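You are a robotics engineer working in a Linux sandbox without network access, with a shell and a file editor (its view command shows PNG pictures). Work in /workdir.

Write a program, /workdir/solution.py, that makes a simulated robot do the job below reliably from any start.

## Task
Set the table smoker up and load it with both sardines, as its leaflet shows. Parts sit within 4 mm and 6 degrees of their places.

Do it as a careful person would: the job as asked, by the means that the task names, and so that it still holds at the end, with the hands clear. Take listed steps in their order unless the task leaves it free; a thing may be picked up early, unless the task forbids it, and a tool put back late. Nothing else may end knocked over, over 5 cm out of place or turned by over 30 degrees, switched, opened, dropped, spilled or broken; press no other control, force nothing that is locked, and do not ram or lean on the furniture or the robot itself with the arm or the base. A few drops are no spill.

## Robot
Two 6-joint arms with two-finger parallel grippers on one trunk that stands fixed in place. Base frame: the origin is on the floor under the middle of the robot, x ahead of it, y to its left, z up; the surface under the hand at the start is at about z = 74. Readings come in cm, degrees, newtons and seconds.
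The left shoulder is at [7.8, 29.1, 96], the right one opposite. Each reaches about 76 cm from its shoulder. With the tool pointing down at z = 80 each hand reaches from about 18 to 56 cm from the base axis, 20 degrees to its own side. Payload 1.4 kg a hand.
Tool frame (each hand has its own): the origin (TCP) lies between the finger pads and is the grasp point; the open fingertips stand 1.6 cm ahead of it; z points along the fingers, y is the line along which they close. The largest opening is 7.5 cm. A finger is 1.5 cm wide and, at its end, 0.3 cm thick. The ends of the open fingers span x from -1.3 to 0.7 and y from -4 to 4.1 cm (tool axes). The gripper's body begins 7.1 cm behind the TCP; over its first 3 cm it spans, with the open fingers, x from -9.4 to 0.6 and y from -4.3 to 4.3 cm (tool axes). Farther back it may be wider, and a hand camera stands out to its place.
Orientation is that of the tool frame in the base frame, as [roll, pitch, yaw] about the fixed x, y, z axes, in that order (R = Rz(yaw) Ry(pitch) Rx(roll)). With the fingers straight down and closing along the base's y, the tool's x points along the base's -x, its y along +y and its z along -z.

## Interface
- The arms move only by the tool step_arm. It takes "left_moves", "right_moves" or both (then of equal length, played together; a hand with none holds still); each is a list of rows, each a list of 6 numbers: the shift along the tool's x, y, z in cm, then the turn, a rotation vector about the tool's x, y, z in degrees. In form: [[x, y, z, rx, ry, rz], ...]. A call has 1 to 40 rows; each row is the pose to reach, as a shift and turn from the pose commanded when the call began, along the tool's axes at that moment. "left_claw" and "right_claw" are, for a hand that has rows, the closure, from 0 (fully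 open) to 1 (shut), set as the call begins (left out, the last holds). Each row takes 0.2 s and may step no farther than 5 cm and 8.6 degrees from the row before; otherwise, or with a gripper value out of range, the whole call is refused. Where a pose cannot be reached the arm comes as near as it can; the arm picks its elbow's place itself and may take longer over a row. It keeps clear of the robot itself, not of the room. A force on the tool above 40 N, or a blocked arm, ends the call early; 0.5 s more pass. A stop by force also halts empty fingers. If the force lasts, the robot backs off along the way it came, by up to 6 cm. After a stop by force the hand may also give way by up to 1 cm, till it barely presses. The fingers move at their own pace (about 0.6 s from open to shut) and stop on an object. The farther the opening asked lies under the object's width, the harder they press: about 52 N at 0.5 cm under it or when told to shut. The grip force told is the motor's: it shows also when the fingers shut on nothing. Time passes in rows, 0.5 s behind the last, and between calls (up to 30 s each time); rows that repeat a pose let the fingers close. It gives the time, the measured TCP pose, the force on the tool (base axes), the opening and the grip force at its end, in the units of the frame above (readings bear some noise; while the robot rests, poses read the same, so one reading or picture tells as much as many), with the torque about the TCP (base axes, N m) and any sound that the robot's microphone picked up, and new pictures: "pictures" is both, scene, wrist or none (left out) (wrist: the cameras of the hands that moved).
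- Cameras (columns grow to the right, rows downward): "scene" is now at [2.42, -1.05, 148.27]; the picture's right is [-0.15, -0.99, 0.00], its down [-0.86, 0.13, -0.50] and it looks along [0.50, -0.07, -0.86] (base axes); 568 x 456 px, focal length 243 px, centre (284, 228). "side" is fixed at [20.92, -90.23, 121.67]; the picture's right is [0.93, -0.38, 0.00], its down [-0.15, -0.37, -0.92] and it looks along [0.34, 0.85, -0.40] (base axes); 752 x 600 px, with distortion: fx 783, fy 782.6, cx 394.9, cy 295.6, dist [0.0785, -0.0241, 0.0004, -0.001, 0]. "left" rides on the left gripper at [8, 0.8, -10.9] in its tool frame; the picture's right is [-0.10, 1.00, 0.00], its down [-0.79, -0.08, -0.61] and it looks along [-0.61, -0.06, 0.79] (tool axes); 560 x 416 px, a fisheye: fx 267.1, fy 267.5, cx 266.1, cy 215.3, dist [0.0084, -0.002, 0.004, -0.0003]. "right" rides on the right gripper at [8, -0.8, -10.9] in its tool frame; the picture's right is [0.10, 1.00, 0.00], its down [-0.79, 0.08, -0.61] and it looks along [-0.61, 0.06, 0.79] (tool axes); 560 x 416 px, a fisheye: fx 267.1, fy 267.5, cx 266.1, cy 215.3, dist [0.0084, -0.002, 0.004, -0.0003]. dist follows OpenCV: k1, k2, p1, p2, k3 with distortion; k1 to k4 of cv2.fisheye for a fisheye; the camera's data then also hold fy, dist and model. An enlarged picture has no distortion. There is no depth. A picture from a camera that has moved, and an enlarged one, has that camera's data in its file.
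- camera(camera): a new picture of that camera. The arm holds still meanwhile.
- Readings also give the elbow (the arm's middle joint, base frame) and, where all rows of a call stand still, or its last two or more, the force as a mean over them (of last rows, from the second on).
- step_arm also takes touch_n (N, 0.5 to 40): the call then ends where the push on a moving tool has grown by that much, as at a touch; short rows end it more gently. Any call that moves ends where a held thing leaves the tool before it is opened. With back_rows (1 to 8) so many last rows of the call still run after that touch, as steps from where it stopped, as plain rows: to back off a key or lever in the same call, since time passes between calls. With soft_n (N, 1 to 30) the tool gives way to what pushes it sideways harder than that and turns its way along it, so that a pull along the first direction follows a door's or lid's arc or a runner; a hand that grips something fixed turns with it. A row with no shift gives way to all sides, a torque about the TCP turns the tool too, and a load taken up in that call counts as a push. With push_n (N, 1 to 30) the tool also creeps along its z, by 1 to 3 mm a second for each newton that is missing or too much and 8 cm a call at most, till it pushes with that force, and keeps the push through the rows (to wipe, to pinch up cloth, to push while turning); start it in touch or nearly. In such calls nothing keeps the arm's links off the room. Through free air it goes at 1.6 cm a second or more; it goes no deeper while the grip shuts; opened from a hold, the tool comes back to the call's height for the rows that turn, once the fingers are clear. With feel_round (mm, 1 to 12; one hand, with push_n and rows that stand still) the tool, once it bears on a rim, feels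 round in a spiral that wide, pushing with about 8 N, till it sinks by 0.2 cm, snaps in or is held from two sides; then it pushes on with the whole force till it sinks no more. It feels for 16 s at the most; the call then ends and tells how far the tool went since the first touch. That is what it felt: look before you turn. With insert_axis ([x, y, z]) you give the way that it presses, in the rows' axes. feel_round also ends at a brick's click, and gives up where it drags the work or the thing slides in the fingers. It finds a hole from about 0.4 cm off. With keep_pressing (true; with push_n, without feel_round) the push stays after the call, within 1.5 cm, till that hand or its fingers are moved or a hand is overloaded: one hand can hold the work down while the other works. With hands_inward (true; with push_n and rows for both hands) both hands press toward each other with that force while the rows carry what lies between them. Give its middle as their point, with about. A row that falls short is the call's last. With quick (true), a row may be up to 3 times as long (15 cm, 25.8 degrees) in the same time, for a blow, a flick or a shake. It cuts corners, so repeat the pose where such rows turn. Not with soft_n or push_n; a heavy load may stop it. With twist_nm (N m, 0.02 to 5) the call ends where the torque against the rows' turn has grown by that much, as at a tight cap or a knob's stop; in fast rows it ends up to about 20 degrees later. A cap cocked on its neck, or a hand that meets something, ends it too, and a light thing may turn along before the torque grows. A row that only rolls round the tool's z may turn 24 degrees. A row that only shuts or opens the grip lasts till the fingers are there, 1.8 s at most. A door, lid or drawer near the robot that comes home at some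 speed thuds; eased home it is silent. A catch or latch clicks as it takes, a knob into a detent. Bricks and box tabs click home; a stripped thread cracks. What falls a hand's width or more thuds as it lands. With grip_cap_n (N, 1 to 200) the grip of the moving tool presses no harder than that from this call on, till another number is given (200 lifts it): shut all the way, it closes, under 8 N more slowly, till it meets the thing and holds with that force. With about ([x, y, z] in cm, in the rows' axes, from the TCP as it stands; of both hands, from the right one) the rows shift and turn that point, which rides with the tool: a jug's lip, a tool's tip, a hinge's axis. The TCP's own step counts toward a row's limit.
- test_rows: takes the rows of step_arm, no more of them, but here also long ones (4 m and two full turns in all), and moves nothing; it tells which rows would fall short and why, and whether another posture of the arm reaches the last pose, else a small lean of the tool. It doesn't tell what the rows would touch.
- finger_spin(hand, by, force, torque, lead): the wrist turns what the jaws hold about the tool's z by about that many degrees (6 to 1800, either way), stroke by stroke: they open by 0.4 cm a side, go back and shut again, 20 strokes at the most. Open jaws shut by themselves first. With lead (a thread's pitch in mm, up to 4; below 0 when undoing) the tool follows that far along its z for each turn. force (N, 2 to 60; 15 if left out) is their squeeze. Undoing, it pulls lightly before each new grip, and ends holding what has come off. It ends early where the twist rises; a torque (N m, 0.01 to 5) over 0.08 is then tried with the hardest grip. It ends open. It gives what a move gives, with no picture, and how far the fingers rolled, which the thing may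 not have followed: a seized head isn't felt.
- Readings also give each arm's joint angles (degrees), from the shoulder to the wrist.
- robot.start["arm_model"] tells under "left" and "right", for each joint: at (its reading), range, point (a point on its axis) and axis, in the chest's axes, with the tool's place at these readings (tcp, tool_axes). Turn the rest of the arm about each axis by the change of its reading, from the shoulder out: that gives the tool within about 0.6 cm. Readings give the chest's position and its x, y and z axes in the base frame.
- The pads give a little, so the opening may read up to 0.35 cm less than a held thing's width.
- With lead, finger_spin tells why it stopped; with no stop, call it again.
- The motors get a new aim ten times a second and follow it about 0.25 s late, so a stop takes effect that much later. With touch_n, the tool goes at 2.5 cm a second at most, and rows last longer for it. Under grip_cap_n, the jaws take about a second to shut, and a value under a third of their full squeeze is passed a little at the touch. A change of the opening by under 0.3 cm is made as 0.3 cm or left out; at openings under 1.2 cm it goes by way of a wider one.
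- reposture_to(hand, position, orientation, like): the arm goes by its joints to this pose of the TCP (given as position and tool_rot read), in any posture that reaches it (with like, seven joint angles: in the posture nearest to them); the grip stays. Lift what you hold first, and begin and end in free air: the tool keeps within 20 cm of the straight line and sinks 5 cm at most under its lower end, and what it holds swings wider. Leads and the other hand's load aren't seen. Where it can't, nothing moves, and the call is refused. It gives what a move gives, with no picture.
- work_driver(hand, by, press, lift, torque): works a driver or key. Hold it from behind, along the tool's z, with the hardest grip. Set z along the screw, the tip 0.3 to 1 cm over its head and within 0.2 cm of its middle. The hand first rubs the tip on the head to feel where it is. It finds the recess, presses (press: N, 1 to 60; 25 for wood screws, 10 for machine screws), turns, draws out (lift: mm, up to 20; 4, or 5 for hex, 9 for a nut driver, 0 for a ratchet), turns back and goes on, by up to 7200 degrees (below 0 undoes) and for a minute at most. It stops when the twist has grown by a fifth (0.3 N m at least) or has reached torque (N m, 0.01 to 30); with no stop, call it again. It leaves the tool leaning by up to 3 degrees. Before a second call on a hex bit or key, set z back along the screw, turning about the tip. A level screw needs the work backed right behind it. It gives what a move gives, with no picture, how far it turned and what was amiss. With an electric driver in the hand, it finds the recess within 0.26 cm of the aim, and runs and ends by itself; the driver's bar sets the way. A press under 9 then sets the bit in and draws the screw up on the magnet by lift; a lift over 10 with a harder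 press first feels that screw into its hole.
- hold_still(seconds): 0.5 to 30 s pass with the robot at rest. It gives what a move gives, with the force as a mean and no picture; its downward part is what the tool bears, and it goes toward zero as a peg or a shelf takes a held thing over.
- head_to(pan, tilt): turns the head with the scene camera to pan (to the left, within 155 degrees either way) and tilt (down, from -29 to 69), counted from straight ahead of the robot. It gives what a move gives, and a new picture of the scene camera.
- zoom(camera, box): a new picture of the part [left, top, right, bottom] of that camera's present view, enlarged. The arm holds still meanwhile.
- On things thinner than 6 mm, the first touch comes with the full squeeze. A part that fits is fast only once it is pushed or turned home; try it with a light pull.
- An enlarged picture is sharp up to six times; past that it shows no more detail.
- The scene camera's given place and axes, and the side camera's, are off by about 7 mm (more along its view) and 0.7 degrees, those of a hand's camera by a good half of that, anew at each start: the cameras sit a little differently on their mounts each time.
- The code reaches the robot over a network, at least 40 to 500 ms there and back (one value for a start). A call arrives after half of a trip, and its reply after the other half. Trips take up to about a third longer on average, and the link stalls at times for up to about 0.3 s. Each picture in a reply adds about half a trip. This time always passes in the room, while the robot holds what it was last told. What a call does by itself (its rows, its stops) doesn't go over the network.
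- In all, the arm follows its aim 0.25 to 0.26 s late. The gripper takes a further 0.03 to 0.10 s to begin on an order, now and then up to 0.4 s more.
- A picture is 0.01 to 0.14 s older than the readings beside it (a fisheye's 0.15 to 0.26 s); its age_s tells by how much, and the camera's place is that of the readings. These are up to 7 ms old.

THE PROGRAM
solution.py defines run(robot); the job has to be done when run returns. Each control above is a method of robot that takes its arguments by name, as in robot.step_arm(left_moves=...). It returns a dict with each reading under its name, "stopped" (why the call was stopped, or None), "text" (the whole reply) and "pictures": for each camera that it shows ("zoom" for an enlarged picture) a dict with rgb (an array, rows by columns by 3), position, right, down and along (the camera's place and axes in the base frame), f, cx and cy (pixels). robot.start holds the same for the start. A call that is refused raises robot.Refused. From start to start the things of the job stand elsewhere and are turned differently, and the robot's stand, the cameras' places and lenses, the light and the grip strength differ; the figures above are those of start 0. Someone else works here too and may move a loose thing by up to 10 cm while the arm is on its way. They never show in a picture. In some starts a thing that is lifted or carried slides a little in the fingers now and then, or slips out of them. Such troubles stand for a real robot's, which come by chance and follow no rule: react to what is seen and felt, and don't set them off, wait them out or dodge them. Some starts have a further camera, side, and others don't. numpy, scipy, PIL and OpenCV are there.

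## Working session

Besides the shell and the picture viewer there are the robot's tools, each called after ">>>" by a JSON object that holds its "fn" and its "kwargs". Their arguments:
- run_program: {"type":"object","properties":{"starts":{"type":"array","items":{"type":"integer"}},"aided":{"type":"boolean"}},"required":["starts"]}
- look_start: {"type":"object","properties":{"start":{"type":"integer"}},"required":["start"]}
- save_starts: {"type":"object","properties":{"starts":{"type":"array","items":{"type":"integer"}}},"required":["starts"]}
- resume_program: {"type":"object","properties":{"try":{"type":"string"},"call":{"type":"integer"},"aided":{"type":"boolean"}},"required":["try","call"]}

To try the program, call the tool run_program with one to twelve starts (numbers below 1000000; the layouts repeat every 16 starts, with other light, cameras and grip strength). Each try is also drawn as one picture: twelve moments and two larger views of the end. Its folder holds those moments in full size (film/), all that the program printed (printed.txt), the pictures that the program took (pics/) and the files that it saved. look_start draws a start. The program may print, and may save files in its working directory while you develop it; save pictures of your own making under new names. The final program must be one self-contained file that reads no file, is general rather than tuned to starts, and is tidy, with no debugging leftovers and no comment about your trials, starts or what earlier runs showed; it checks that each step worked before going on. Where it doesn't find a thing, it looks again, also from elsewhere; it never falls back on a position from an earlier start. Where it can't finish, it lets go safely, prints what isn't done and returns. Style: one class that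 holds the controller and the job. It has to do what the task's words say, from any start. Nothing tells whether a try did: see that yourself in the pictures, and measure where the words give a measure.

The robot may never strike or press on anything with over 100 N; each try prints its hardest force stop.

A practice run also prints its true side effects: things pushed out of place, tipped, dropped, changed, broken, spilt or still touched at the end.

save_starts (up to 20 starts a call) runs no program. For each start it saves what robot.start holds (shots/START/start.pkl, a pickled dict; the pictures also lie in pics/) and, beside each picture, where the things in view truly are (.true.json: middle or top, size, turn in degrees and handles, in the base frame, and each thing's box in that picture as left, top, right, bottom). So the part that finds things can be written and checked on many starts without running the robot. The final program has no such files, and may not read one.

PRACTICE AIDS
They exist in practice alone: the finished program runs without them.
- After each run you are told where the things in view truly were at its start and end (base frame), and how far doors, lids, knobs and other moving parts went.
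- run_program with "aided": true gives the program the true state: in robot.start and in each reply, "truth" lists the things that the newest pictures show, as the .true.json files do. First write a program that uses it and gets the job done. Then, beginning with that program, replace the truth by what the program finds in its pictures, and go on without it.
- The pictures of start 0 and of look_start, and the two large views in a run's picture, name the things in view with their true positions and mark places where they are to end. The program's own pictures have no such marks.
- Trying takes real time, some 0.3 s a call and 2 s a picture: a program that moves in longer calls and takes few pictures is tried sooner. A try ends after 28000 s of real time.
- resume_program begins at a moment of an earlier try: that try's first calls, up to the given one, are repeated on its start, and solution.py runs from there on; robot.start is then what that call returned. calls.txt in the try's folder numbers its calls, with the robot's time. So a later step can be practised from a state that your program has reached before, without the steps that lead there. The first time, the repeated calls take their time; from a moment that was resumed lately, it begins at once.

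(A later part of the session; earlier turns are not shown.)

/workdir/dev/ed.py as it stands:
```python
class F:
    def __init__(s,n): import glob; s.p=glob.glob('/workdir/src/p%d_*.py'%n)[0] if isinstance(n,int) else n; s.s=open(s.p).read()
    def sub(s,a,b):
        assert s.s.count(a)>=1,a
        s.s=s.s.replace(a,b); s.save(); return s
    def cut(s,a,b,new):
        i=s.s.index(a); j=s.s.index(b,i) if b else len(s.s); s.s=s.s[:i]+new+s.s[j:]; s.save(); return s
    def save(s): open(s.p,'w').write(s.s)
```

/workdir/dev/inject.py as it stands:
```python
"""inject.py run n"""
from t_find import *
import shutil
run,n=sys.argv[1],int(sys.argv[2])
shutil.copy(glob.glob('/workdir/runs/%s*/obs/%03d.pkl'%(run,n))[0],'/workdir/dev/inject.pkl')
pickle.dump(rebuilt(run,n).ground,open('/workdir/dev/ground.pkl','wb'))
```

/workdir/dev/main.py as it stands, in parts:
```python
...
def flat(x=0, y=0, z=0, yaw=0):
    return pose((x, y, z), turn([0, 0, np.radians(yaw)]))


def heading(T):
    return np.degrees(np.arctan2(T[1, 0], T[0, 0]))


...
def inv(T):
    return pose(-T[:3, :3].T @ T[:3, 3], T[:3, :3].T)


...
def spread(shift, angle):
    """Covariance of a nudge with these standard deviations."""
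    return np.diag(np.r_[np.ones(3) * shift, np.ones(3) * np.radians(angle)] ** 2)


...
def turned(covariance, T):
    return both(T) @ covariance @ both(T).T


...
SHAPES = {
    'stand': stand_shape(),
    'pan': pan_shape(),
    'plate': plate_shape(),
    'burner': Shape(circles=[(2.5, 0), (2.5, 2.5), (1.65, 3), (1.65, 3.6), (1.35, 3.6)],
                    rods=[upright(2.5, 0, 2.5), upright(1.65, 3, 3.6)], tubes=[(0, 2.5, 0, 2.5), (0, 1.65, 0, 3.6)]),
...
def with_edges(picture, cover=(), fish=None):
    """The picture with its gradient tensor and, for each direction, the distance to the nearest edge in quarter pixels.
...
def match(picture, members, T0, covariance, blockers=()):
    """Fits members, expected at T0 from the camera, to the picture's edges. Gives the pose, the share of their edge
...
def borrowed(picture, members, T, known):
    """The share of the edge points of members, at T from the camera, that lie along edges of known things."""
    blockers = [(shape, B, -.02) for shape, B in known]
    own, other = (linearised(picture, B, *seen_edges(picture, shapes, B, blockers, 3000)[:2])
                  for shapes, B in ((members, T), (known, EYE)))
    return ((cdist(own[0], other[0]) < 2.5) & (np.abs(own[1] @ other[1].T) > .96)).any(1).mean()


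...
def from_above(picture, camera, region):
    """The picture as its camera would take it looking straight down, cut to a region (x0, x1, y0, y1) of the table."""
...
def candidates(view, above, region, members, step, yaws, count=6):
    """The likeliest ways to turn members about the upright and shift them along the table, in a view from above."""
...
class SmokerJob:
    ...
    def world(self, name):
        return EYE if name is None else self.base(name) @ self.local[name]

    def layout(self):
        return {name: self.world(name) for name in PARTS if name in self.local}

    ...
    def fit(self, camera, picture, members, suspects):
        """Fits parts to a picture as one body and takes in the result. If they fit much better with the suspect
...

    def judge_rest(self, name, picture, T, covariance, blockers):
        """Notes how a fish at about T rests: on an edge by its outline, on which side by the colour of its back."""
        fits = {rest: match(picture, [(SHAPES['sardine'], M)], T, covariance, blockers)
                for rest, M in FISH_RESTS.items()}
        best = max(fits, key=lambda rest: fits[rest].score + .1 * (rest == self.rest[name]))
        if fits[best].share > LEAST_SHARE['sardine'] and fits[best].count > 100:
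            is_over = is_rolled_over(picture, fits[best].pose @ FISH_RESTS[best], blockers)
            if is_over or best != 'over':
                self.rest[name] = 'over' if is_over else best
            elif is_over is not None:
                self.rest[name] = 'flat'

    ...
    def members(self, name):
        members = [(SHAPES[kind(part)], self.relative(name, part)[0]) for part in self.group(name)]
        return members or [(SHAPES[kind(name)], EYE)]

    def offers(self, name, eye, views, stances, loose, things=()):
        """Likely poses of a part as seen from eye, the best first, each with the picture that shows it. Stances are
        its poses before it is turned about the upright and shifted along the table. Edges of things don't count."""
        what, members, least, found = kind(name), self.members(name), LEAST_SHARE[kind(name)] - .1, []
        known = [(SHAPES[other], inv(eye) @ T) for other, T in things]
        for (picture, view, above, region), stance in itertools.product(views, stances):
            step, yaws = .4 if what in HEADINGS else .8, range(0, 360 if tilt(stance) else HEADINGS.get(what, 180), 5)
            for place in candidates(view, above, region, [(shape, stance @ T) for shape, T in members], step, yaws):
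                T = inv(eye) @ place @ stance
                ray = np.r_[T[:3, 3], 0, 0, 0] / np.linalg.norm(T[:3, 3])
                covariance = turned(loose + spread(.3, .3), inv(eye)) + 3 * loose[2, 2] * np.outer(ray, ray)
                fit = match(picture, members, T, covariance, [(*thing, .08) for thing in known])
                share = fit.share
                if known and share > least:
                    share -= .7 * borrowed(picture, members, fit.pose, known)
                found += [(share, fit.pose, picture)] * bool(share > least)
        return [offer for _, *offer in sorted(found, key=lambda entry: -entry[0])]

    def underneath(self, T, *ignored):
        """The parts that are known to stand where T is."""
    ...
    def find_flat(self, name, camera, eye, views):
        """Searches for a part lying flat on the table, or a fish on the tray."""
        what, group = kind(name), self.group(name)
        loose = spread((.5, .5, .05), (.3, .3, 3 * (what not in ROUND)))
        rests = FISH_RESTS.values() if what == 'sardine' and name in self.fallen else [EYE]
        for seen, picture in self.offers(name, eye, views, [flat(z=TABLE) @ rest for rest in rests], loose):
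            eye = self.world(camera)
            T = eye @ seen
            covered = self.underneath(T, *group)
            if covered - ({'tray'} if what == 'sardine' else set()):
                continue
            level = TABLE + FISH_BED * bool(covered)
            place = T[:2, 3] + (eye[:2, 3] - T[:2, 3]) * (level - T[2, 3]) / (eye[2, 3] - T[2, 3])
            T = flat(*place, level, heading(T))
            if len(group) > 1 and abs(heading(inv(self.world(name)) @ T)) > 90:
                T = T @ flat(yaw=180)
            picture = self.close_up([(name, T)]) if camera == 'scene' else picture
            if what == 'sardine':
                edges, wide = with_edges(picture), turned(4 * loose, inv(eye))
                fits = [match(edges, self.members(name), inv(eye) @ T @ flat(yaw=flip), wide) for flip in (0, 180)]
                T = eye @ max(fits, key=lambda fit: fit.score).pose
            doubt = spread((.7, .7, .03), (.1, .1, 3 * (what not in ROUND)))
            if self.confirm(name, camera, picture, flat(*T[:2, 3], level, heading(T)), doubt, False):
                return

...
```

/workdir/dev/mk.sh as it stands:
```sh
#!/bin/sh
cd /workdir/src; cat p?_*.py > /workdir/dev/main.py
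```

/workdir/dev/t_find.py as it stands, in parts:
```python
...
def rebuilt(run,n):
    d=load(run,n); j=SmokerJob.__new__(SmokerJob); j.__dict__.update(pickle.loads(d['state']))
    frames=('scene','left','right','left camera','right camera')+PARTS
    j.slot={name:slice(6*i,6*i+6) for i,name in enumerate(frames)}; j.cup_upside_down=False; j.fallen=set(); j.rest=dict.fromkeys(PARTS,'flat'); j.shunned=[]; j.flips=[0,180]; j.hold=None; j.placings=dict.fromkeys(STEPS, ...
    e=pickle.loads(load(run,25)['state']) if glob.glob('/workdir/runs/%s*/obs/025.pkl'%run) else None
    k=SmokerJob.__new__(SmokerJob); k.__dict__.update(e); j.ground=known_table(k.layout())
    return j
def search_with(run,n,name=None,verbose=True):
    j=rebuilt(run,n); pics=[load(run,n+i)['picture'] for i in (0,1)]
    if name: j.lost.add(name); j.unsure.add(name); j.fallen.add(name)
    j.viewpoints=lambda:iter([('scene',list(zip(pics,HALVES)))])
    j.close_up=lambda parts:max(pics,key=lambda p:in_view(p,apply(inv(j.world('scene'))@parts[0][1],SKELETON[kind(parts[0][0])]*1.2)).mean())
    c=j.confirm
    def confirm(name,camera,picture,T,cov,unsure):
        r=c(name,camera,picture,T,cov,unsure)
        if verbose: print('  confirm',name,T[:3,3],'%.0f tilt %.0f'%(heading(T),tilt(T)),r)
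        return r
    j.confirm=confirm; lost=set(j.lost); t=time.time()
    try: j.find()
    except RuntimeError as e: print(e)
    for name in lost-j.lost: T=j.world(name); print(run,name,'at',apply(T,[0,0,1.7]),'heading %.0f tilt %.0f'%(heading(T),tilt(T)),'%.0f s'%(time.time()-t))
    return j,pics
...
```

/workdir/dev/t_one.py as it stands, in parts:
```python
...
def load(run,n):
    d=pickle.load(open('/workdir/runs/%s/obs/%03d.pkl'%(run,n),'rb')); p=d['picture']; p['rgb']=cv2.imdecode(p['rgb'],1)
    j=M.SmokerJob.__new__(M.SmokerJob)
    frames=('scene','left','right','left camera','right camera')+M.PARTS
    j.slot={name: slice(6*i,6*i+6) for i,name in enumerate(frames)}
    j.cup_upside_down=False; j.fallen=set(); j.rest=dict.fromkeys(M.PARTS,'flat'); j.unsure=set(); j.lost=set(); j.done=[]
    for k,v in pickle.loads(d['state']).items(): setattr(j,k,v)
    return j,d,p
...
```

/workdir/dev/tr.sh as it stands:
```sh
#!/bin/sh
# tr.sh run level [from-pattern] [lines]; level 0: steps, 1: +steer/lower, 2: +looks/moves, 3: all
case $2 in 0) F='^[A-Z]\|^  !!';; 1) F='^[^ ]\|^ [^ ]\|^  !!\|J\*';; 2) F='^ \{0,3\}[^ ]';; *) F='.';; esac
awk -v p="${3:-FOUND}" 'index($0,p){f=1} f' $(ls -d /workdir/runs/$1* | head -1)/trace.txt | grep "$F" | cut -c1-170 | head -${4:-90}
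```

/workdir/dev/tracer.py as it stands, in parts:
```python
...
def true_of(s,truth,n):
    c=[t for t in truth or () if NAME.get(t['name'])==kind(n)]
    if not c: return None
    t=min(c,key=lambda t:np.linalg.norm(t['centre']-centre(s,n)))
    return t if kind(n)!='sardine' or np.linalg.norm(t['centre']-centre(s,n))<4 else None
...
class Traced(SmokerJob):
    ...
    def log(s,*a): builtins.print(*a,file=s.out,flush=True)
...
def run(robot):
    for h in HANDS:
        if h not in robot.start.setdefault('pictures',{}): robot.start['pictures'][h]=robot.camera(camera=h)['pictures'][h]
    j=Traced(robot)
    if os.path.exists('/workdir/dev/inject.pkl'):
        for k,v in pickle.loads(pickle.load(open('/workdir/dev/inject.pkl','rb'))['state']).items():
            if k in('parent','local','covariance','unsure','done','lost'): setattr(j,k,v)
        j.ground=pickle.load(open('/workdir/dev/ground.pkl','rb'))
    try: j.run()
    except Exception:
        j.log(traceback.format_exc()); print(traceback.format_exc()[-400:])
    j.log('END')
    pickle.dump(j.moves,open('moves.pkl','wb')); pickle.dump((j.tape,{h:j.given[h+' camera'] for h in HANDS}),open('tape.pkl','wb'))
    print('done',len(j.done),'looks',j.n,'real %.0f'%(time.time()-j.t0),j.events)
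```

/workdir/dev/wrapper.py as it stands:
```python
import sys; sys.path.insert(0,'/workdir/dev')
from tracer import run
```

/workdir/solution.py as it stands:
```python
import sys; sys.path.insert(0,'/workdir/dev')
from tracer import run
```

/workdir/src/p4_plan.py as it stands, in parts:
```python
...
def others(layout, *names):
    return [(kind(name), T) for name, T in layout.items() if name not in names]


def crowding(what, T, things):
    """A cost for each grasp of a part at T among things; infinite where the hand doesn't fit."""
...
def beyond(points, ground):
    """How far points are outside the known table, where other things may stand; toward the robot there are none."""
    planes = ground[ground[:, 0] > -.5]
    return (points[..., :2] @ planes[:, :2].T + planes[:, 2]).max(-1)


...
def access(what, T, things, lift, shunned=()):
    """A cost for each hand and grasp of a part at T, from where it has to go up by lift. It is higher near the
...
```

View /workdir/v/f_043_start204.png

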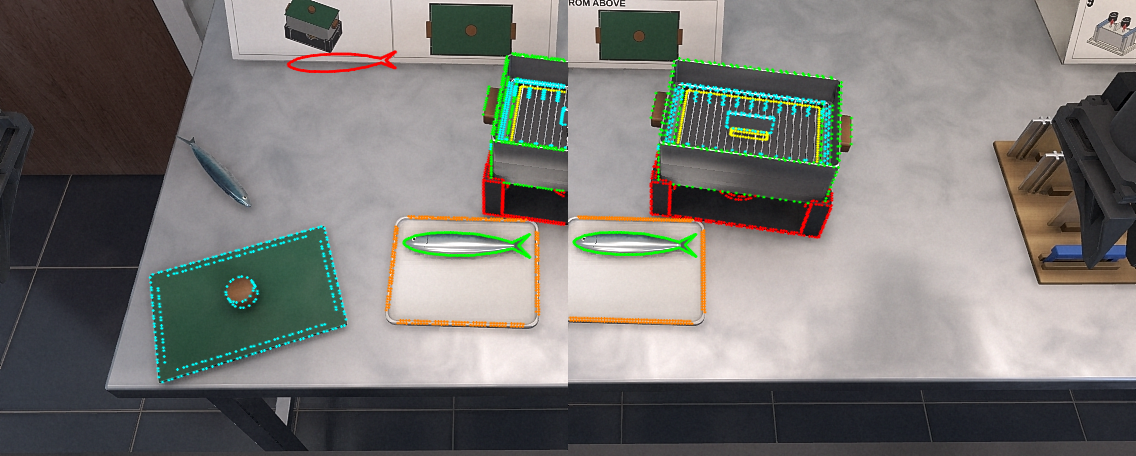

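```bash
cd /workdir/dev; export OMP_NUM_THREADS=1; cat ../src/p3_vision.py | sed -n 1,250p
```

```text
# ---------------------------------------------------------------- pictures

DIRECTIONS = 12
Match = namedtuple('Match', 'pose share score count information pull')


def camera_pose(picture):
    u, _, v = np.linalg.svd(np.array([picture['right'], picture['down'], picture['along']], float).T)
    return pose(picture['position'], u @ v)


def project(picture, points):
    """Pixels of points given in the camera's frame."""
    if picture.get('model') == 'fisheye':
        r = np.hypot(points[..., 0], points[..., 1]) + 1e-9
        a = np.arctan2(r, points[..., 2])
        scale = a * np.polyval(np.r_[np.array(picture['dist'])[::-1], 1], a * a) / r
    else:
        scale = 1 / np.maximum(points[..., 2], 1e-3)
    focal = np.array([picture['f'], picture.get('fy', picture['f'])])
    return points[..., :2] * scale[..., None] * focal + [picture['cx'] - .5, picture['cy'] - .5]


def in_view(picture, points):
    pixels = project(picture, points)
    inside = ((pixels > 2) & (pixels < np.array(picture['rgb'].shape[1::-1]) - 3)).all(-1)
    return inside & (points[..., 2] > np.maximum(.56 * np.linalg.norm(points, axis=-1), 1))


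def with_edges(picture, cover=(), fish=None):
    """The picture with its gradient tensor and, for each direction, the distance to the nearest edge in quarter pixels.
    Edges are left out within the hull of cover, points in the camera's frame. For a fish at that distance, thin bright
    lines such as wires are left out too, and the blue-green of its back counts for more."""
    light = np.log(picture['rgb'].astype(np.float32) + 30)
    if fish:
        wire = cv2.getStructuringElement(cv2.MORPH_ELLIPSE, (int(.45 * picture['f'] / fish) // 2 * 2 + 1,) * 2)
        light = np.dstack([cv2.morphologyEx(light.mean(2), cv2.MORPH_OPEN, wire),
                           4 * cv2.GaussianBlur(light[..., 1:].mean(2) - light[..., 0], (0, 0), 1.2)])
    light = cv2.GaussianBlur(light, (0, 0), .9)
    gx, gy = cv2.Scharr(light, -1, 1, 0) / 32, cv2.Scharr(light, -1, 0, 1) / 32
    xx, xy, yy = (gx * gx).mean(2), (gx * gy).mean(2), (gy * gy).mean(2)
    angle, strength = .5 * np.arctan2(2 * xy, xx - yy), np.sqrt(np.hypot(2 * xy, xx - yy))
    noise = max(.008, 3 * float(np.percentile(strength, 35)))
    mask = np.ones_like(strength)
    if len(cover):
        cv2.fillConvexPoly(mask, cv2.convexHull(np.clip(project(picture, cover), -2000, 2000).astype(np.int32)), 0)
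        mask = cv2.erode(mask, np.ones((9, 9)))
        xx, xy, yy, strength = xx * mask, xy * mask, yy * mask, strength * mask
    x, y = np.meshgrid(*(np.arange(n, dtype=np.float32) for n in strength.shape[::-1]))
    ridge = strength > noise
    for side in (-1, 1):
        ridge &= strength >= cv2.remap(strength, x + side * np.cos(angle), y + side * np.sin(angle), cv2.INTER_LINEAR)
    nearest = []
    for k in range(DIRECTIONS):
        on = ridge & (np.cos(2 * (angle - k * np.pi / DIRECTIONS)) > np.cos(2.2 * np.pi / DIRECTIONS))
        on &= cv2.boxFilter(on.astype(np.uint8), -1, (5, 5), normalize=False) >= 4
        nearest.append(4 * np.minimum(cv2.distanceTransform((~on).astype(np.uint8), cv2.DIST_L2, 3), 63.75))
    return dict(picture, cover=cover, clear=mask > 0, tensor=np.dstack([xx, xy, yy]), noise=noise,
                nearest=np.array(nearest, np.uint8))


def seen_edges(picture, members, T, blockers, count):
    """Edge points of members, (shape, pose in a frame that is at T from the camera), which neither they nor
    blockers, (shape, pose from the camera, margin), hide; with their directions and edge numbers."""
    found = []
    blockers = list(blockers) + [(shape, T @ M, -.02) for shape, M in members]
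    for index, (shape, M) in enumerate(members):
        points, ways, numbers = outline(shape, inv(T @ M)[:3, 3], .15 if shape.body else .3)
        found.append((apply(M, points), ways @ M[:3, :3].T, np.where(numbers < 0, -1, numbers + 1000 * index)))
    points, ways, numbers = (np.concatenate(column) for column in zip(*found))
    keep = np.flatnonzero(in_view(picture, apply(T, points)))
    x, y = project(picture, apply(T, points[keep])).astype(int).T
    keep = keep[picture['clear'][y, x]]
    for shape, B, margin in blockers:
        keep = keep[~hidden(shape, apply(inv(B) @ T, points[keep]), inv(B)[:3, 3], margin)]
    keep = keep[np.linspace(0, len(keep) - 1, min(count, len(keep))).astype(int)]
    return points[keep], ways[keep], numbers[keep]


def linearised(picture, T, points, ways):
    """Pixels of edge points, the edges' normals there, and how the pixels move with a nudge of T."""
    placed = apply(T, points)
    pixels = project(picture, placed)
    slope = np.stack([project(picture, placed + step) - pixels for step in np.eye(3) * 1e-3], -1) * 1e3
    along = (slope @ (ways @ T[:3, :3].T)[..., None])[..., 0]
    along /= np.linalg.norm(along, axis=1)[:, None] + 1e-9
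    turning = np.cross((placed - T[:3, 3])[:, None], slope)
    return pixels, np.c_[-along[:, 1], along[:, 0]], np.concatenate([slope, turning], -1)


def direction_bins(normals):
    return np.round(np.arctan2(normals[:, 1], normals[:, 0]) / np.pi * DIRECTIONS).astype(int) % DIRECTIONS


def signs(numbers):
    return np.where(numbers < 0, -1, 1)


def search(picture, members, T0, covariance, blockers, tries=1200):
    """The pose near T0 whose edges lie closest to the picture's, by an annealed random search."""
    random = np.random.default_rng(0)
    root = np.linalg.cholesky(covariance + 1e-10 * np.eye(6))
    height, width = picture['rgb'].shape[:2]
    best, pool, blur = np.zeros(6), None, None
    while True:
        T = nudge(T0, root @ best)
        points, ways, numbers = seen_edges(picture, members, T, blockers, 200)
        if len(points) < 12:
            return T
        pixels, normals, slope = linearised(picture, T, points, ways)
        slope = slope @ root
        across = np.einsum('ni,nij->nj', normals, slope)
        stiffness = across.T @ across / len(points)
        if pool is None:
            if np.trace(stiffness) < .7:
                return T
            blur = float(np.clip(np.sqrt(np.trace(stiffness)) / 3, 1.5, 9))
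            pool = np.vstack([best, 1.3 * random.standard_normal((2 * tries, 6))])
        else:
            stride = np.linalg.cholesky(np.linalg.inv(2 * np.eye(6) + stiffness / blur ** 2))
            steps = random.standard_normal((tries, 6)) @ stride.T
            parents = pool[(random.random(tries) ** 2 * len(pool)).astype(int)]
            pool = np.vstack([pool, parents + steps * random.uniform(.3, 1.2, (tries, 1))])
        x, y = (np.clip(pixels[:, i] + (pool - best) @ slope[:, i].T + .5, 0, size - 1).astype(int)
                for i, size in enumerate((width, height)))
        gain = 1 / (1 + (np.arange(256) / 4 / blur) ** 2)
        nearest = picture['nearest'].ravel()[(direction_bins(normals) * height + y) * width + x]
        score = gain[nearest] @ signs(numbers) / len(points)
        pool = pool[np.argsort(.004 * (pool ** 2).sum(1) - score)[:60]]
        best = pool[0]
        if blur < 1.1:
            return nudge(T0, root @ best)
        blur *= .72


def edge_offsets(picture, pixels, normals, reach):
    """How far along its normal each point is from an edge of the picture (99 for none), and that edge's weight."""
    steps = np.arange(-reach - .5, reach + .6, .5)
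    places = (pixels[:, None] + steps[:, None] * normals[:, None]).astype(np.float32)
    xx, xy, yy = np.moveaxis(cv2.remap(picture['tensor'], places[..., 0], places[..., 1], cv2.INTER_LINEAR), -1, 0)
    nx, ny = normals[:, :1], normals[:, 1:]
    across = xx * nx * nx + 2 * xy * nx * ny + yy * ny * ny
    profile = cv2.GaussianBlur(np.sqrt(np.maximum(across - 4 * (xx + yy - across), 0)).astype(np.float32), (5, 1), .9)
    before, here, after = profile[:, :-2], profile[:, 1:-1], profile[:, 2:]
    peak = (here >= before) & (here > after) & (here > .8 * picture['noise'])
    offset = steps[1:-1] + .25 * (before - after) / np.minimum(before - 2 * here + after, -1e-9)
    weight = here / (here + 2 * picture['noise'])
    chosen = np.arange(len(pixels)), np.where(peak, weight / (1 + (2 * offset / reach) ** 2), 0).argmax(1)
    return np.where(peak[chosen], offset[chosen], 99.), weight[chosen] * peak[chosen]


def match(picture, members, T0, covariance, blockers=()):
    """Fits members, expected at T0 from the camera, to the picture's edges. Gives the pose, the share of their edge
    points that met an edge, a finer score, and the evidence on the nudge from T0: an information matrix and vector."""
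    T = search(picture, members, T0, covariance, blockers)
    prior = np.linalg.inv(covariance + 1e-10 * np.eye(6))
    for turn_number, reach in enumerate((3, 3, 2.5, 2.5, 2, 2)):
        if turn_number % 3 == 0:
            points, ways, numbers = seen_edges(picture, members, T, blockers, 600)
        if len(points) < 12:
            return Match(T0, 0., 0., 0, np.zeros((6, 6)), np.zeros(6))
        pixels, normals, slope = linearised(picture, T, points, ways)
        across = np.einsum('ni,nij->nj', normals, slope)
        offset, weight = edge_offsets(picture, pixels, normals, reach)
        variance = .3 ** 2 + (.03 * np.linalg.norm(across[:, :3], axis=1)) ** 2
        _, edge, size = np.unique(numbers, return_inverse=True, return_counts=True)
        trust = weight * (numbers >= 0) / variance / (1 + offset ** 2 / (4 * variance)) ** 2
        weighted = across.T * trust / (2 + size[edge] / 4)
        information, pull = weighted @ across, weighted @ (offset + across @ between(T0, T))
        T = nudge(T0, np.linalg.solve(information + prior, pull))
    met = np.abs(offset[numbers >= 0]) < 1.5
    score = np.mean(signs(numbers) / (1 + offset ** 2))
    return Match(T, met.sum() / max(len(met), 1), score, len(met), information, pull)


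def borrowed(picture, members, T, known):
    """The share of the edge points of members, at T from the camera, that lie along edges of known things."""
    blockers = [(shape, B, -.02) for shape, B in known]
    own, other = (linearised(picture, B, *seen_edges(picture, shapes, B, blockers, 3000)[:2])
                  for shapes, B in ((members, T), (known, EYE)))
    return ((cdist(own[0], other[0]) < 2.5) & (np.abs(own[1] @ other[1].T) > .96)).any(1).mean()


def tempered(found, floor):
    """A match's evidence, made no surer than the covariance floor allows."""
    softening = np.linalg.inv(np.eye(6) + found.information @ floor)
    return softening @ found.information, softening @ found.pull


def faces_as_taken(picture, T, blockers):
    """Whether the end of a cup at T that the camera sees looks as it should, the top speckled with chips and the bottom
    plain; None if too little of it shows."""
    points = seen_edges(picture, [(CUP_ENDS, EYE)], T, blockers, 600)[0]
    facing = -T[:3, 2] @ T[:3, 3] / np.linalg.norm(T[:3, 3])
    if len(points) < 35 or abs(facing) < .25:
        return None
    x, y = project(picture, apply(T, points)).round().astype(int).T
    blue = np.log(cv2.blur(picture['rgb'], (3, 3))[y, x, 2] + 30.)
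    return (np.median(np.abs(blue[2:] - blue[:-2])) > .09) == (facing > 0)


def is_rolled_over(picture, T, blockers):
    """Whether a fish at T has its blue-green back on the wrong side, toward its -y; None if that doesn't show."""
    points = seen_edges(picture, [(FISH_FLANKS, EYE)], T, blockers, 600)[0]
    back = points[:, 1] > 0
    if min(back.sum(), (~back).sum()) < 15:
        return None
    x, y = project(picture, apply(T, points)).round().astype(int).T
    tint = np.log(cv2.blur(picture['rgb'], (3, 3))[y, x] + 30.) @ [-1, .5, .5]
    contrast = np.median(tint[back]) - np.median(tint[~back])
    return contrast < 0 if abs(contrast) > .1 else None


def from_above(picture, camera, region):
    """The picture as its camera would take it looking straight down, cut to a region (x0, x1, y0, y1) of the table."""
    x0, x1, y0, y1 = region
    above, scale = pose(camera[:3, 3], np.diag([1., -1, -1])), 9
    view = dict(f=scale * (camera[2, 3] - TABLE), cx=scale * (camera[0, 3] - x0), cy=scale * (y1 - camera[1, 3]))
    x, y = np.meshgrid(np.arange(x0, x1, 1 / scale) + .5 / scale, np.arange(y1, y0, -1 / scale) - .5 / scale)
    pixels = project(picture, apply(inv(camera), np.dstack([x, y, np.full_like(x, TABLE)]))).astype(np.float32)
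    rgb = cv2.remap(picture['rgb'], pixels[..., 0], pixels[..., 1], cv2.INTER_LINEAR, borderMode=cv2.BORDER_REFLECT)
    return with_edges(dict(view, rgb=rgb)), above


def candidates(view, above, region, members, step, yaws, count=6):
    """The likeliest ways to turn members about the upright and shift them along the table, in a view from above."""
    xs, ys = np.arange(region[0], region[1], step), np.arange(region[2], region[3], step)
    gain = (1 / (1 + (np.arange(256) / 4 / (5 * step)) ** 2)).astype(np.float32)
    gains = gain[np.pad(view['nearest'], ((0, 0), (1, 1), (1, 1)), constant_values=255)]
    scores = np.zeros((len(yaws), len(ys), len(xs)), np.float32)
    for score, yaw in zip(scores, yaws):
        T = inv(above) @ flat(xs.mean(), ys.mean(), 0, yaw)
        points, ways, numbers = seen_edges(view, members, T, (), 100)
        pixels, normals, slope = linearised(view, T, points, ways)
        for (u, v), k, scale, sign in zip(pixels + 1.5, direction_bins(normals), slope[:, 0, 0], signs(numbers)):
            rows = np.clip(v - scale * (ys - ys.mean()), 0, gains.shape[1] - 1).astype(int)
            columns = np.clip(u + scale * (xs - xs.mean()), 0, gains.shape[2] - 1).astype(int)
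            score += int(sign) * gains[k][rows][:, columns]
    places = []
    for _ in range(count):
        k, j, i = np.unravel_index(scores.argmax(), scores.shape)
        places.append(flat(xs[i], ys[j], 0, yaws[k]))
        alike = np.abs((np.array(yaws) - yaws[k] + 180) % 360 - 180) < 100
        scores[np.ix_(alike | (yaws[-1] < 180), np.abs(ys - ys[j]) < 2.5, np.abs(xs - xs[i]) < 2.5)] = 0
    return places
```

```bash
cd /workdir/dev; export OMP_NUM_THREADS=1; cat > _t.py <<'E'
from t_find import *
j=rebuilt('043_start204',269); pics=[load('043_start204',269+i)['picture'] for i in (0,1)]
d=load('043_start204',269); print(d.keys())
for k in d:
    if 'tru' in k: print(d[k])
eye=j.world('scene')
views=[(with_edges(p),*from_above(p,eye,r),r) for p,r in zip(pics,HALVES)]
loose=spread((.5,.5,.05),(.3,.3,3))
for rn,rest in FISH_RESTS.items():
  for (picture,view,above,region) in views:
    for place in candidates(view,above,region,[(SHAPES['sardine'],flat(z=TABLE)@rest)],.4,range(0,360,5)):
        T=inv(eye)@place@flat(z=TABLE)
        f=match(picture,[(SHAPES['sardine'],rest)],T,turned(loose+spread(.3,.3),inv(eye)))
        W=eye@f.pose
        print(rn,place[:2,3],'%.0f'%heading(place),'share %.2f score %.2f n %d'%(f.share,f.score,f.count),W[:3,3],'beyond %.1f'%beyond(W[:3,3],j.ground))
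print(j.world('sardine 1'))
E
python3 _t.py
```

```text
dict_keys(['camera', 'picture', 'focus', 'state', 'after', 'opening'])
flat [39.4  2. ] -90 share 0.89 score 0.75 n 212 [39.2  2.  74.3] beyond -27.1
flat [39.4  3.2] 85 share 0.66 score 0.56 n 212 [39.5  3.3 74. ] beyond -26.4
flat [59.8 -3.2] -5 share 0.58 score 0.45 n 212 [60.  -3.2 74. ] beyond -8.4
flat [22.6  8.8] 90 share 0.39 score 0.31 n 212 [22.8  9.5 74. ] beyond -22.4
flat [48.2 31.2] 45 share 0.43 score 0.33 n 212 [48.2 31.1 73.9] beyond -6.2
flat [65.4 40.4] -145 share 0.46 score 0.36 n 212 [65.1 40.2 73.9] beyond 10.2
flat [39.  2.] -90 share 0.84 score 0.71 n 212 [39.3  2.  74.3] beyond -27.1
flat [39.4  3.2] 85 share 0.73 score 0.65 n 175 [39.5  3.4 74. ] beyond -26.4
flat [ 54.6 -22. ] -5 share 0.50 score 0.42 n 212 [ 54.6 -21.9  74. ] beyond -15.6
flat [57.4 -3.2] -15 share 0.63 score 0.50 n 212 [57.1 -3.  74. ] beyond -11.3
flat [58.2 -3.2] 175 share 0.58 score 0.44 n 212 [58.2 -2.8 74.1] beyond -10.2
flat [55.  -2.4] 170 share 0.54 score 0.44 n 212 [54.4 -2.3 73.9] beyond -13.9
over [39.4  2. ] -90 share 0.82 score 0.71 n 210 [39.7  1.9 73.7] beyond -26.7
over [22.6  9.6] -90 share 0.48 score 0.35 n 212 [22.6  9.7 73.9] beyond -22.2
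over [22.6 12.4] -90 share 0.49 score 0.37 n 212 [22.7 11.5 73.9] beyond -20.5
over [22.6  6.8] -90 share 0.45 score 0.35 n 212 [22.7  6.7 74. ] beyond -25.0
over [39.4  3.2] 85 share 0.69 score 0.58 n 212 [39.5  3.4 74. ] beyond -26.4
over [57.4 -2.8] -10 share 0.61 score 0.49 n 212 [56.8 -3.  73.9] beyond -11.5
over [39.4  2. ] -90 share 0.85 score 0.72 n 210 [39.7  1.9 73.7] beyond -26.7
over [57.8 -3.2] -15 share 0.60 score 0.47 n 212 [57.3 -3.  74. ] beyond -11.1
over [ 54.6 -22. ] -5 share 0.50 score 0.41 n 212 [ 54.6 -21.9  74. ] beyond -15.6
over [39.4  3.6] 85 share 0.82 score 0.67 n 177 [39.5  3.4 74. ] beyond -26.4
over [22.6 -6.4] -90 share 0.58 score 0.38 n 212 [22.7 -7.5 74. ] beyond -32.2
over [ 55.4 -22.8] 175 share 0.50 score 0.38 n 212 [ 55.1 -22.7  73.9] beyond -14.8
belly up [65.   7.6] -90 share 0.83 score 0.73 n 206 [64.9  7.7 74. ] beyond -1.0
belly up [65.4 24.4] -95 share 0.83 score 0.70 n 206 [65.3 24.1 74. ] beyond 4.9
belly up [65. 14.] -90 share 0.83 score 0.73 n 206 [65.  14.1 74. ] beyond 1.3
belly up [65.4 18. ] -85 share 0.85 score 0.73 n 206 [65.4 18.6 74.1] beyond 3.1
belly up [65.4 27.2] -90 share 0.83 score 0.69 n 206 [65.7 26.1 73.9] beyond 5.9
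belly up [65.8  4.4] -90 share 0.79 score 0.64 n 206 [65.4  5.  73.9] beyond -1.5
belly up [39.8  2. ] -90 share 0.77 score 0.60 n 198 [39.3  3.  73.9] beyond -26.7
belly up [65.8  2.4] -85 share 0.75 score 0.59 n 206 [65.5  2.5 73.9] beyond -2.3
belly up [ 50.6 -12. ] -95 share 0.78 score 0.62 n 206 [ 50.6 -11.2  74. ] beyond -18.7
belly up [ 23.  -39.2] -85 share 0.53 score 0.43 n 208 [ 22.9 -39.2  74. ] beyond -0.5
belly up [ 23.  -26.4] -85 share 0.50 score 0.42 n 208 [ 23.  -26.5  74. ] beyond -13.2
belly up [65.8 -0.4] -90 share 0.64 score 0.52 n 206 [65.6 -1.1 73.9] beyond -2.6
back up [65.8  4.8] 90 share 0.74 score 0.61 n 206 [65.6  4.9 73.9] beyond -1.3
back up [39.  2.] -90 share 0.87 score 0.78 n 212 [39.1  2.  74.2] beyond -27.3
back up [65.4 22.8] 90 share 0.82 score 0.71 n 206 [65.3 23.6 74. ] beyond 4.7
back up [65.   9.2] 90 share 0.78 score 0.68 n 206 [64.9  9.3 74. ] beyond -0.5
back up [48.6 31.2] 45 share 0.75 score 0.62 n 208 [48.6 31.2 74.1] beyond -6.1
back up [65.4 15.2] 90 share 0.85 score 0.72 n 206 [65.1 16.  74. ] beyond 1.9
back up [39.  2.] -90 share 0.85 score 0.74 n 212 [39.1  2.  74.2] beyond -27.3
back up [65.8  0.8] 90 share 0.63 score 0.56 n 206 [65.5  1.4 73.9] beyond -2.4
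back up [38.6  1.2] 85 share 0.67 score 0.54 n 206 [38.6  1.4 74.1] beyond -27.9
back up [ 50.6 -11.2] 75 share 0.70 score 0.56 n 206 [ 50.6 -11.1  74. ] beyond -18.7
back up [41.4  0.8] 80 share 0.62 score 0.51 n 206 [41.5  1.6 74. ] beyond -25.1
back up [41.  -7.6] 80 share 0.60 score 0.50 n 206 [41.  -7.6 74. ] beyond -27.8
[[ 0.2 -0.9  0.4 41.5]
 [ 0.1  0.4  0.9 28.1]
 [-1.  -0.2  0.1 80.2]
 [ 0.   0.   0.   1. ]]
```

```bash
cd /workdir/dev; export OMP_NUM_THREADS=1; cat > _e.py <<'E'
from ed import F
F(5).sub("""                    share -= .7 * borrowed(picture, members, fit.pose, known)
""","""                    share -= .7 * borrowed(picture, members, fit.pose, known)
                if what == 'sardine' and name in self.fallen and share > least:  # straight edges fit all along
                    along = [match(picture, members, fit.pose @ flat(x), spread(.1, 1)).share for x in (-7, 7)]
                    share -= max(max(along) - .35, 0)
""")
F(5).sub("""                fits = [match(edges, self.members(name), inv(eye) @ T @ flat(yaw=flip), wide) for flip in (0, 180)]
""","""                fits = [match(edges, [(SHAPES[what], rest)], inv(eye) @ T @ flat(yaw=flip), wide)
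                        for flip in (0, 180) for rest in rests]
""")
E
python3 _e.py; sh mk.sh; sed -i 's/    for name in lost-j.lost: T=j.world(name); print(run,name,/    for name in lost-j.lost: T=j.world(name); print(run,name,j.rest[name],/' t_find.py
sh tr.sh 043_start204 0 | grep -n -i "left the tool\|not in the hand\|drop\|shut" | head; 
for a in "043_start204 269 1" "043_start203 273 2" "043_start203 325 2" "039_start137 194 1"; do set -- $a; python3 t_find.py $1 $2 "sardine $3"; done
cat > _t.py <<'E'
from t_find import *
j=rebuilt('043_start204',234); L=j.layout(); print(L['sardine 1'],L['sardine 2'],j.unsure)
print(access('sardine',L['sardine 1'],others(L,'sardine 1'),3).min(1), crowding('sardine',L['sardine 1'],others(L,'sardine 1')).min())
E
python3 _t.py
```

```text
6:TROUBLE the fingers shut to 4.83 cm on the stand
8:TROUBLE the fingers shut to 4.8 cm on the stand
10:TROUBLE the fingers shut to 4.64 cm on the stand
21:DROP plate from 83.0 [48.6 -10.4 80.4]
22:TROUBLE the right hand was stopped: stopped in row 4 (right hand): the held thing left the tool; t
32:DROP sardine 1 from 86.1 [33.8 2.7 73.5]
33:TROUBLE the right hand was stopped: stopped in row 8 (right hand): the held thing left the tool; t
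47:DROP sardine 1 from 85.4 [41.5 28.1 80.2]
48:TROUBLE the left hand was stopped: stopped in row 18 (left hand): the held thing left the tool; th
  confirm sardine 1 [48.6 31.3 74. ] 45 tilt 0 False
  confirm sardine 1 [65.4  6.2 74. ] -83 tilt 0 True
043_start204 sardine 1 belly up at [65.4  6.8 75.7] heading -83 tilt 0 11 s
  confirm sardine 2 [ 37.6 -29.4  74. ] -45 tilt 0 True
043_start203 sardine 2 over at [ 37.7 -29.3  75.7] heading -45 tilt 0 8 s
  confirm sardine 2 [ 37.5 -28.2  74. ] 55 tilt 0 True
043_start203 sardine 2 flat at [ 37.5 -28.2  75.7] heading 55 tilt 0 7 s
  confirm sardine 1 [41.7  6.3 74.4] -63 tilt 0 True
039_start137 sardine 1 over at [41.7  6.3 76.1] heading -63 tilt 0 7 s
[[  0.2   1.    0.   30.1]
 [ -1.    0.2  -0.  -13.6]
 [ -0.   -0.    1.   73.8]
 [  0.    0.    0.    1. ]] [[-0.   1.  -0.  39. ]
 [-1.  -0.  -0.   2.1]
 [-0.   0.   1.  74.5]
 [ 0.   0.   0.   1. ]] {'sardine 1'}
[inf inf] inf
```

```bash
cd /workdir/dev; export OMP_NUM_THREADS=1; cat > _e.py <<'E'
from ed import F
F(5).sub("fit.pose @ flat(x), spread(.1, 1)).share","fit.pose @ flat(x), covariance).share")
E
python3 _e.py; sh mk.sh; python3 t_find.py 043_start204 269 "sardine 1"; 
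python3 - <<'E'
s=open('tracer.py').read()
if 'j.fallen=' not in s:
    s=s.replace("        j.ground=pickle.load(open('/workdir/dev/ground.pkl','rb'))\n","        j.ground=pickle.load(open('/workdir/dev/ground.pkl','rb'))\n        j.fallen={n for n in j.unsure|j.lost if 'sardine' in n}; j.lost|=j.fallen; j.unsure|=j.fallen\n")
open('tracer.py','w').write(s)
E
sed -n 1,137p tracer.py
```

```text
  confirm sardine 1 [48.6 31.3 74. ] 45 tilt 0 False
  confirm sardine 1 [55.5 -2.4 74. ] 161 tilt 0 False
not found: sardine 1
"""development wrapper: logs what main.SmokerJob does into trace.txt and a tape for replay"""
import main, pickle, time, traceback, os, builtins
from main import *
np.set_printoptions(linewidth=220,suppress=True)
NAME={'smoker stand':'stand','spirit burner':'burner','smoke pan':'pan','wood chip cup':'cup','drip plate':'plate','wire rack':'rack','smoker lid':'lid','sardine tray':'tray','sardine':'sardine'}
MID={'stand':3.7,'burner':1.8,'pan':3.9,'cup':1,'plate':1.7,'rack':1.5,'sardine':.8,'lid':1.9,'tray':.45}
def f(a,n=2): return '['+' '.join('%.*f'%(n,v) for v in np.ravel(a)).replace('0.','.') +']' if n==2 and np.abs(a).max()<9.9 else '['+' '.join('%.*f'%(n,v) for v in np.ravel(a))+']'
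def six(d): return f(d[:3])+f(np.degrees(d[3:]),1)
def lean(g): return -round(np.degrees(np.arctan2(g.pose[2,0],-g.pose[2,2])))
def centre(s,n): return apply(s.world(n),[0,0,MID[kind(n)]])
def true_of(s,truth,n):
    c=[t for t in truth or () if NAME.get(t['name'])==kind(n)]
    if not c: return None
    t=min(c,key=lambda t:np.linalg.norm(t['centre']-centre(s,n)))
    return t if kind(n)!='sardine' or np.linalg.norm(t['centre']-centre(s,n))<4 else None
def rel_error(s,truth,a,b):
    """error of a's place relative to b, in b's axes, and of the relative yaw; true relative place"""
    A,B=true_of(s,truth,a),true_of(s,truth,b)
    if not A or not B: return None
    tr=flat(yaw=-B['yaw'])[:3,:3]@(np.array(A['centre'])-B['centre']); e=flat(yaw=-heading(s.world(b)))[:3,:3]@(centre(s,a)-centre(s,b))
    if abs((B['yaw']-heading(s.world(b))+180)%360-180)>90: tr=tr*[-1,-1,1]
    y=((heading(s.world(a))-heading(s.world(b)))-(A['yaw']-B['yaw'])+90)%180-90
    return np.r_[e-tr,y*(kind(a) not in ROUND)],np.r_[tr[:2],tr[2]+MID[kind(b)]-MID[kind(a)]-SEATS[kind(a)].height,((A['yaw']-B['yaw']+90)%180-90)*(kind(a) not in ROUND),A.get('tilt',0)]
class Traced(SmokerJob):
    def __init__(s,robot):
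        s.out=open('trace.txt','w'); s.n=0; s.t0=time.time(); s.clock=0; s.moves=[]; s.events=[]; s.truth=None; s.tape=[]; s.jumps=[]; s.inobs=False; s.trims=0; s.depth=0
        main.print=lambda *a:(isinstance(a[0],Exception) and type(a[0]) is not RuntimeError and (s.log('ODD',traceback.format_exc()),builtins.print('ODD',repr(a[0]))),s.log('TROUBLE',' '.join(map(str,a))[:90]),s.events.append((round(s.clock),' '.join(map(str,a)).replace('hand was stopped: stopped in row','').replace('the ','')[:46])))
        super().__init__(robot)
    def log(s,*a): builtins.print(*a,file=s.out,flush=True)
    def taped(s,op,*a,fn=None):
        if not s.depth: s.tape.append((op,a,dict(unsure=set(s.unsure),lost=set(s.lost),given_scene=s.given.get('scene'),known=set(s.local),done=list(s.done))))
        s.depth+=1
        try: return fn()
        finally: s.depth-=1
    def note(s,r):
        s.clock=r.get('clock',s.clock); s.reply=r; s.truth=r.get('truth',s.truth)
        odd={k:v for k,v in r.items() if 'reach' in k or 'sound' in k or 'heard' in k or 'micro' in k}
        if odd: s.log('  !!',odd)
        return s.taped('note',{k:v for k,v in r.items() if k not in('pictures','text','truth','arm_model')},fn=lambda:SmokerJob.note(s,r))
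    def put(s,name,parent,T,c):
        old=s.relative(parent,name)[0] if name in s.local and name in PARTS and not (parent and name in s.chain(parent)) else None
        s.taped('put',name,parent,T,c,old,fn=lambda:SmokerJob.put(s,name,parent,T,c))
    def lay_flat(s,*a): s.taped('lay_flat',*a,fn=lambda:SmokerJob.lay_flat(s,*a))
    def doubt(s,name,c):
        if s.inobs and np.any(c): s.jumps.append(name)
        s.taped('doubt',name,c,fn=lambda:SmokerJob.doubt(s,name,c))
    def look(s,hand,*focus):
        r=s.robot.camera(camera=hand); s.truth=r.get('truth',s.truth)
        return s.observe(hand+' camera',r['pictures'][hand],focus)
    def enlarge(s,points):
        z=s.robot.zoom
        class R:
            def zoom(_,**k):
                r=z(**k); s.truth=r.get('truth',s.truth); return r
        keep,s.robot=s.robot,R()
        try: return super().enlarge(points)
        finally: s.robot=keep
    def observe(s,camera,picture,focus):
        s.n+=1; before={n:s.world(n) for n in s.local}; s.jumps=[]; s.inobs=True
        state=pickle.dumps({k:getattr(s,k) for k in('parent','local','given','covariance','opening','unsure','done','lost')})
        sh=s.taped('observe',camera,s.n,focus,s.truth,fn=lambda:SmokerJob.observe(s,camera,picture,focus)); s.inobs=False
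        os.makedirs('obs',exist_ok=True)
        pickle.dump(dict(camera=camera,picture={k:(v if k!='rgb' else cv2.imencode('.png',v)[1]) for k,v in picture.items()},focus=focus,state=state,after={n:inv(s.world(camera))@s.world(n) for n in s.local},opening=dict(s.opening)),open('obs/%03d.pkl'%s.n,'wb'))
        h=camera.split()[0]
        txt=' '.join('%s%s%s%.0f'%(n[:3]+n[-1]*(' ' in n),'J'*(n in s.jumps),'*' if n in focus else ' ',100*v*LEAST_SHARE[kind(n)]) for n,v in sh.items() if n in focus or v<.6)
        mv=' '.join(six(between(inv(before[camera])@before[n],inv(s.world(camera))@s.world(n))) for n in focus[:1] if n in s.local)
        e=rel_error(s,s.truth,*focus[:2]) if len(focus)>=2 and h=='scene' else None
        s.log('   #%d %s %s %s'%(s.n,h[0],txt+' handJ*'*any(x in s.jumps for x in HANDS),mv),'err'+f(e[0][:3])+'%.1f'%e[0][3] if e else '')
        return sh
    def drive(s,hand,route):
        q0=joints(hand,s.given[hand])[:6]
        super().drive(hand,route)
        q1=joints(hand,s.given[hand])[:6]; e=between(forward(hand,route[-1]),s.given[hand])
        s.moves.append(dict(hand=hand,q0=q0,route=np.array(route),q1=q1,aim=joints(hand,s.command[hand])[:6],free=not getattr(s,'low',0),load=[n for n in PARTS if n in s.local and s.parent[n]==hand],sag=s.sag(hand,q1),F=s.reply.get(hand+'_wrist_force'),lag=s.lag[hand].copy()))
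        s.log('     drive' if len(route)==3 else '  move',hand[0],len(route),'dq',f(route[-1]-q0,1),'qerr',f(q1-route[-1],1),'err',f(e[:3]),'F',f(s.reply[hand+'_wrist_force'],0))
    def state(s,frame,points,goal):
        m=s.miss(frame,points,goal); return '%s side %.2f z%s'%(f(m.mean(0)[:2]),np.linalg.norm(m[:,:2],axis=1).max(),f([-m[:,2].max(),-m[:,2].min()]))
    def trim(s,frame,points,goal,w):
        s.trims+=1; r=super().trim(frame,points,goal,w); s.log('      ->',s.state(frame,points,goal),'' if r else 'stall'); return r
    def steer(s,frame,points,goal,watch,a):
        t=s.trims; super().steer(frame,points,goal,watch,a); s.log(' steer',frame,s.trims-t,s.state(frame,points,goal()))
    def lower(s,frame,points,above,level,a):
        t=s.trims; s.low=1
        try: h=super().lower(frame,points,above,level,a)
        finally: s.low=0
        s.log(' lower',frame,'%.1f'%level,s.trims-t,s.state(frame,points,above(level)),'F',f(s.reply[s.holder(frame)+'_wrist_force'],0)); return h
    def relax(s,hand,lag):
        super().relax(hand,lag); s.log(' relax',hand)
    def grip(s,hand,opening,*a):
        super().grip(hand,opening,*a); s.log('  grip',hand,'%.1f'%opening,'->',s.opening[hand],s.reply[hand+'_grip_force'])
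    def pick(s,name,hand,grasp):
        s.log('PICK',name,hand,'lean',lean(grasp),f(grasp.pose[:3,3],1),'side %.0f'%heading(s.world(name)@grasp.pose),'t=%.0f'%s.clock)
        return super().pick(name,hand,grasp)
    def seat(s,place,far):
        goal=s.world(SEATS[kind(s.hold.name)].support)@place
        s.log('SEAT',s.hold.name,'far' if far else 'NEAR',f(goal[:3,3],1),'strain %.1f'%strain(s.hold.hand,goal@inv(s.local[s.hold.name])))
        if not hasattr(s,'drops'): s.drops=eval(open('/workdir/dev/drops').read()) if os.path.exists('/workdir/dev/drops') else {}
        if s.drops.get(s.hold.name):
            name,hand=s.hold[:2]; G=goal@flat(*s.drops[name].pop(0))@inv(s.local[name])
            s.travel(hand,flat(z=2)@G); s.watch_load(SEATS[kind(name)].support); s.move(hand,G); s.watch_load(SEATS[kind(name)].support); s.move(hand,G)
            s.grip(hand,s.opening[hand]+1.2); s.drop(); raise RuntimeError('test drop')
        if not far: s.events.append((round(s.clock),'reseat '+s.hold.name))
        return super().seat(place,far)
    def put_down(s,goal):
        s.log('PUT',s.hold.name,f(goal[:3,3],1),'%.0f'%heading(goal)); s.events.append((round(s.clock),'put '+s.hold.name))
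        return super().put_down(goal)
    def drag(s,name,lane):
        a=inv(s.world('pan'))@s.world(name); super().drag(name,lane); r=True
        if r:
            b=inv(s.world('pan'))@s.world(name); s.log('DRAGGED',f(a[:3,3],1),'%.0f'%heading(a),'->',f(b[:3,3],1),'%.0f'%heading(b)); s.events.append((round(s.clock),'drag'))
        return r
    def drop(s):
        z=s.world(s.hold.name)[2,3]; super().drop(); s.log('DROP',s.hold.name,'from %.1f'%z,f(s.world(s.hold.name)[:3,3],1))
    def arrange(s):
        a=s.world('stand'); r=super().arrange()
        if r: s.log('ARRANGED',f(a[:2,3],1),'%.0f'%heading(a),'->',f(s.world('stand')[:2,3],1),'%.0f'%heading(s.world('stand')))
        return r
    def to_do(s):
        r=super().to_do()
        return [] if os.path.exists('/workdir/dev/limit') and len(s.done)>=int(open('/workdir/dev/limit').read()) and not s.lost else r
    def take_stock(s):
        super().take_stock()
        bad=[]
        for n in PARTS:
            t=true_of(s,s.truth,n)
            if t and np.linalg.norm((centre(s,n)-t['centre'])[:2])>2.5: bad.append(n)
        if bad: s.log('WRONG',bad)
    def seated(s,name):
        r=super().seated(name); e=rel_error(s,s.truth,name,SEATS[kind(name)].support)
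        if (name in s.done)!=r or (not r and s.offset(name)[0]<3): s.log('SEATED' if r else 'UNSEATED',name,f(s.offset(name)),'true '+f(e[1],1)+' err'+f(e[0]) if e else '')
        return r
    def find(s):
        names=[n for n in PARTS if n in s.lost]
        try: super().find()
        finally: s.log('FOUND',' '.join('%s%s%.0f'%(n[:3],f(s.world(n)[:2,3],0),heading(s.world(n))) for n in names if n not in s.lost),'missing',s.lost or '')
def run(robot):
    for h in HANDS:
```

```bash
cd /workdir/dev; export OMP_NUM_THREADS=1; python3 - <<'E'
s=open('tracer.py').read()
if 'def judge_rest' not in s:
    s=s.replace("    def find(s):\n","""    def judge_rest(s,name,*a):
        r=s.rest[name]; super().judge_rest(name,*a)
        t=true_of(s,s.truth,name)
        if r!=s.rest[name]: s.log('REST',name,r,'->',s.rest[name],'true tilt',t and t.get('tilt'))
    def turn_over(s,name,plan,g):
        s.log('TURN',name,'cost %.1f'%plan.cost,plan.hand); s.events.append((round(s.clock),'turn')); super().turn_over(name,plan,g); s.log('TURNED')
    def find(s):
""")
    s=s.replace("'unsure','done','lost')})","'unsure','done','lost','rest','fallen')})")
open('tracer.py','w').write(s)
E
sed -i "s/j.cup_upside_down=False; j.fallen=set(); j.rest=dict.fromkeys(PARTS,'flat');/j.cup_upside_down=False; j.fallen=getattr(j,'fallen',set()); j.rest=getattr(j,'rest',dict.fromkeys(PARTS,'flat'));/" t_find.py
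python3 inject.py 039_start137 194; echo 6 > limit; cp wrapper.py ../solution.py
```

```text
(no output)
```

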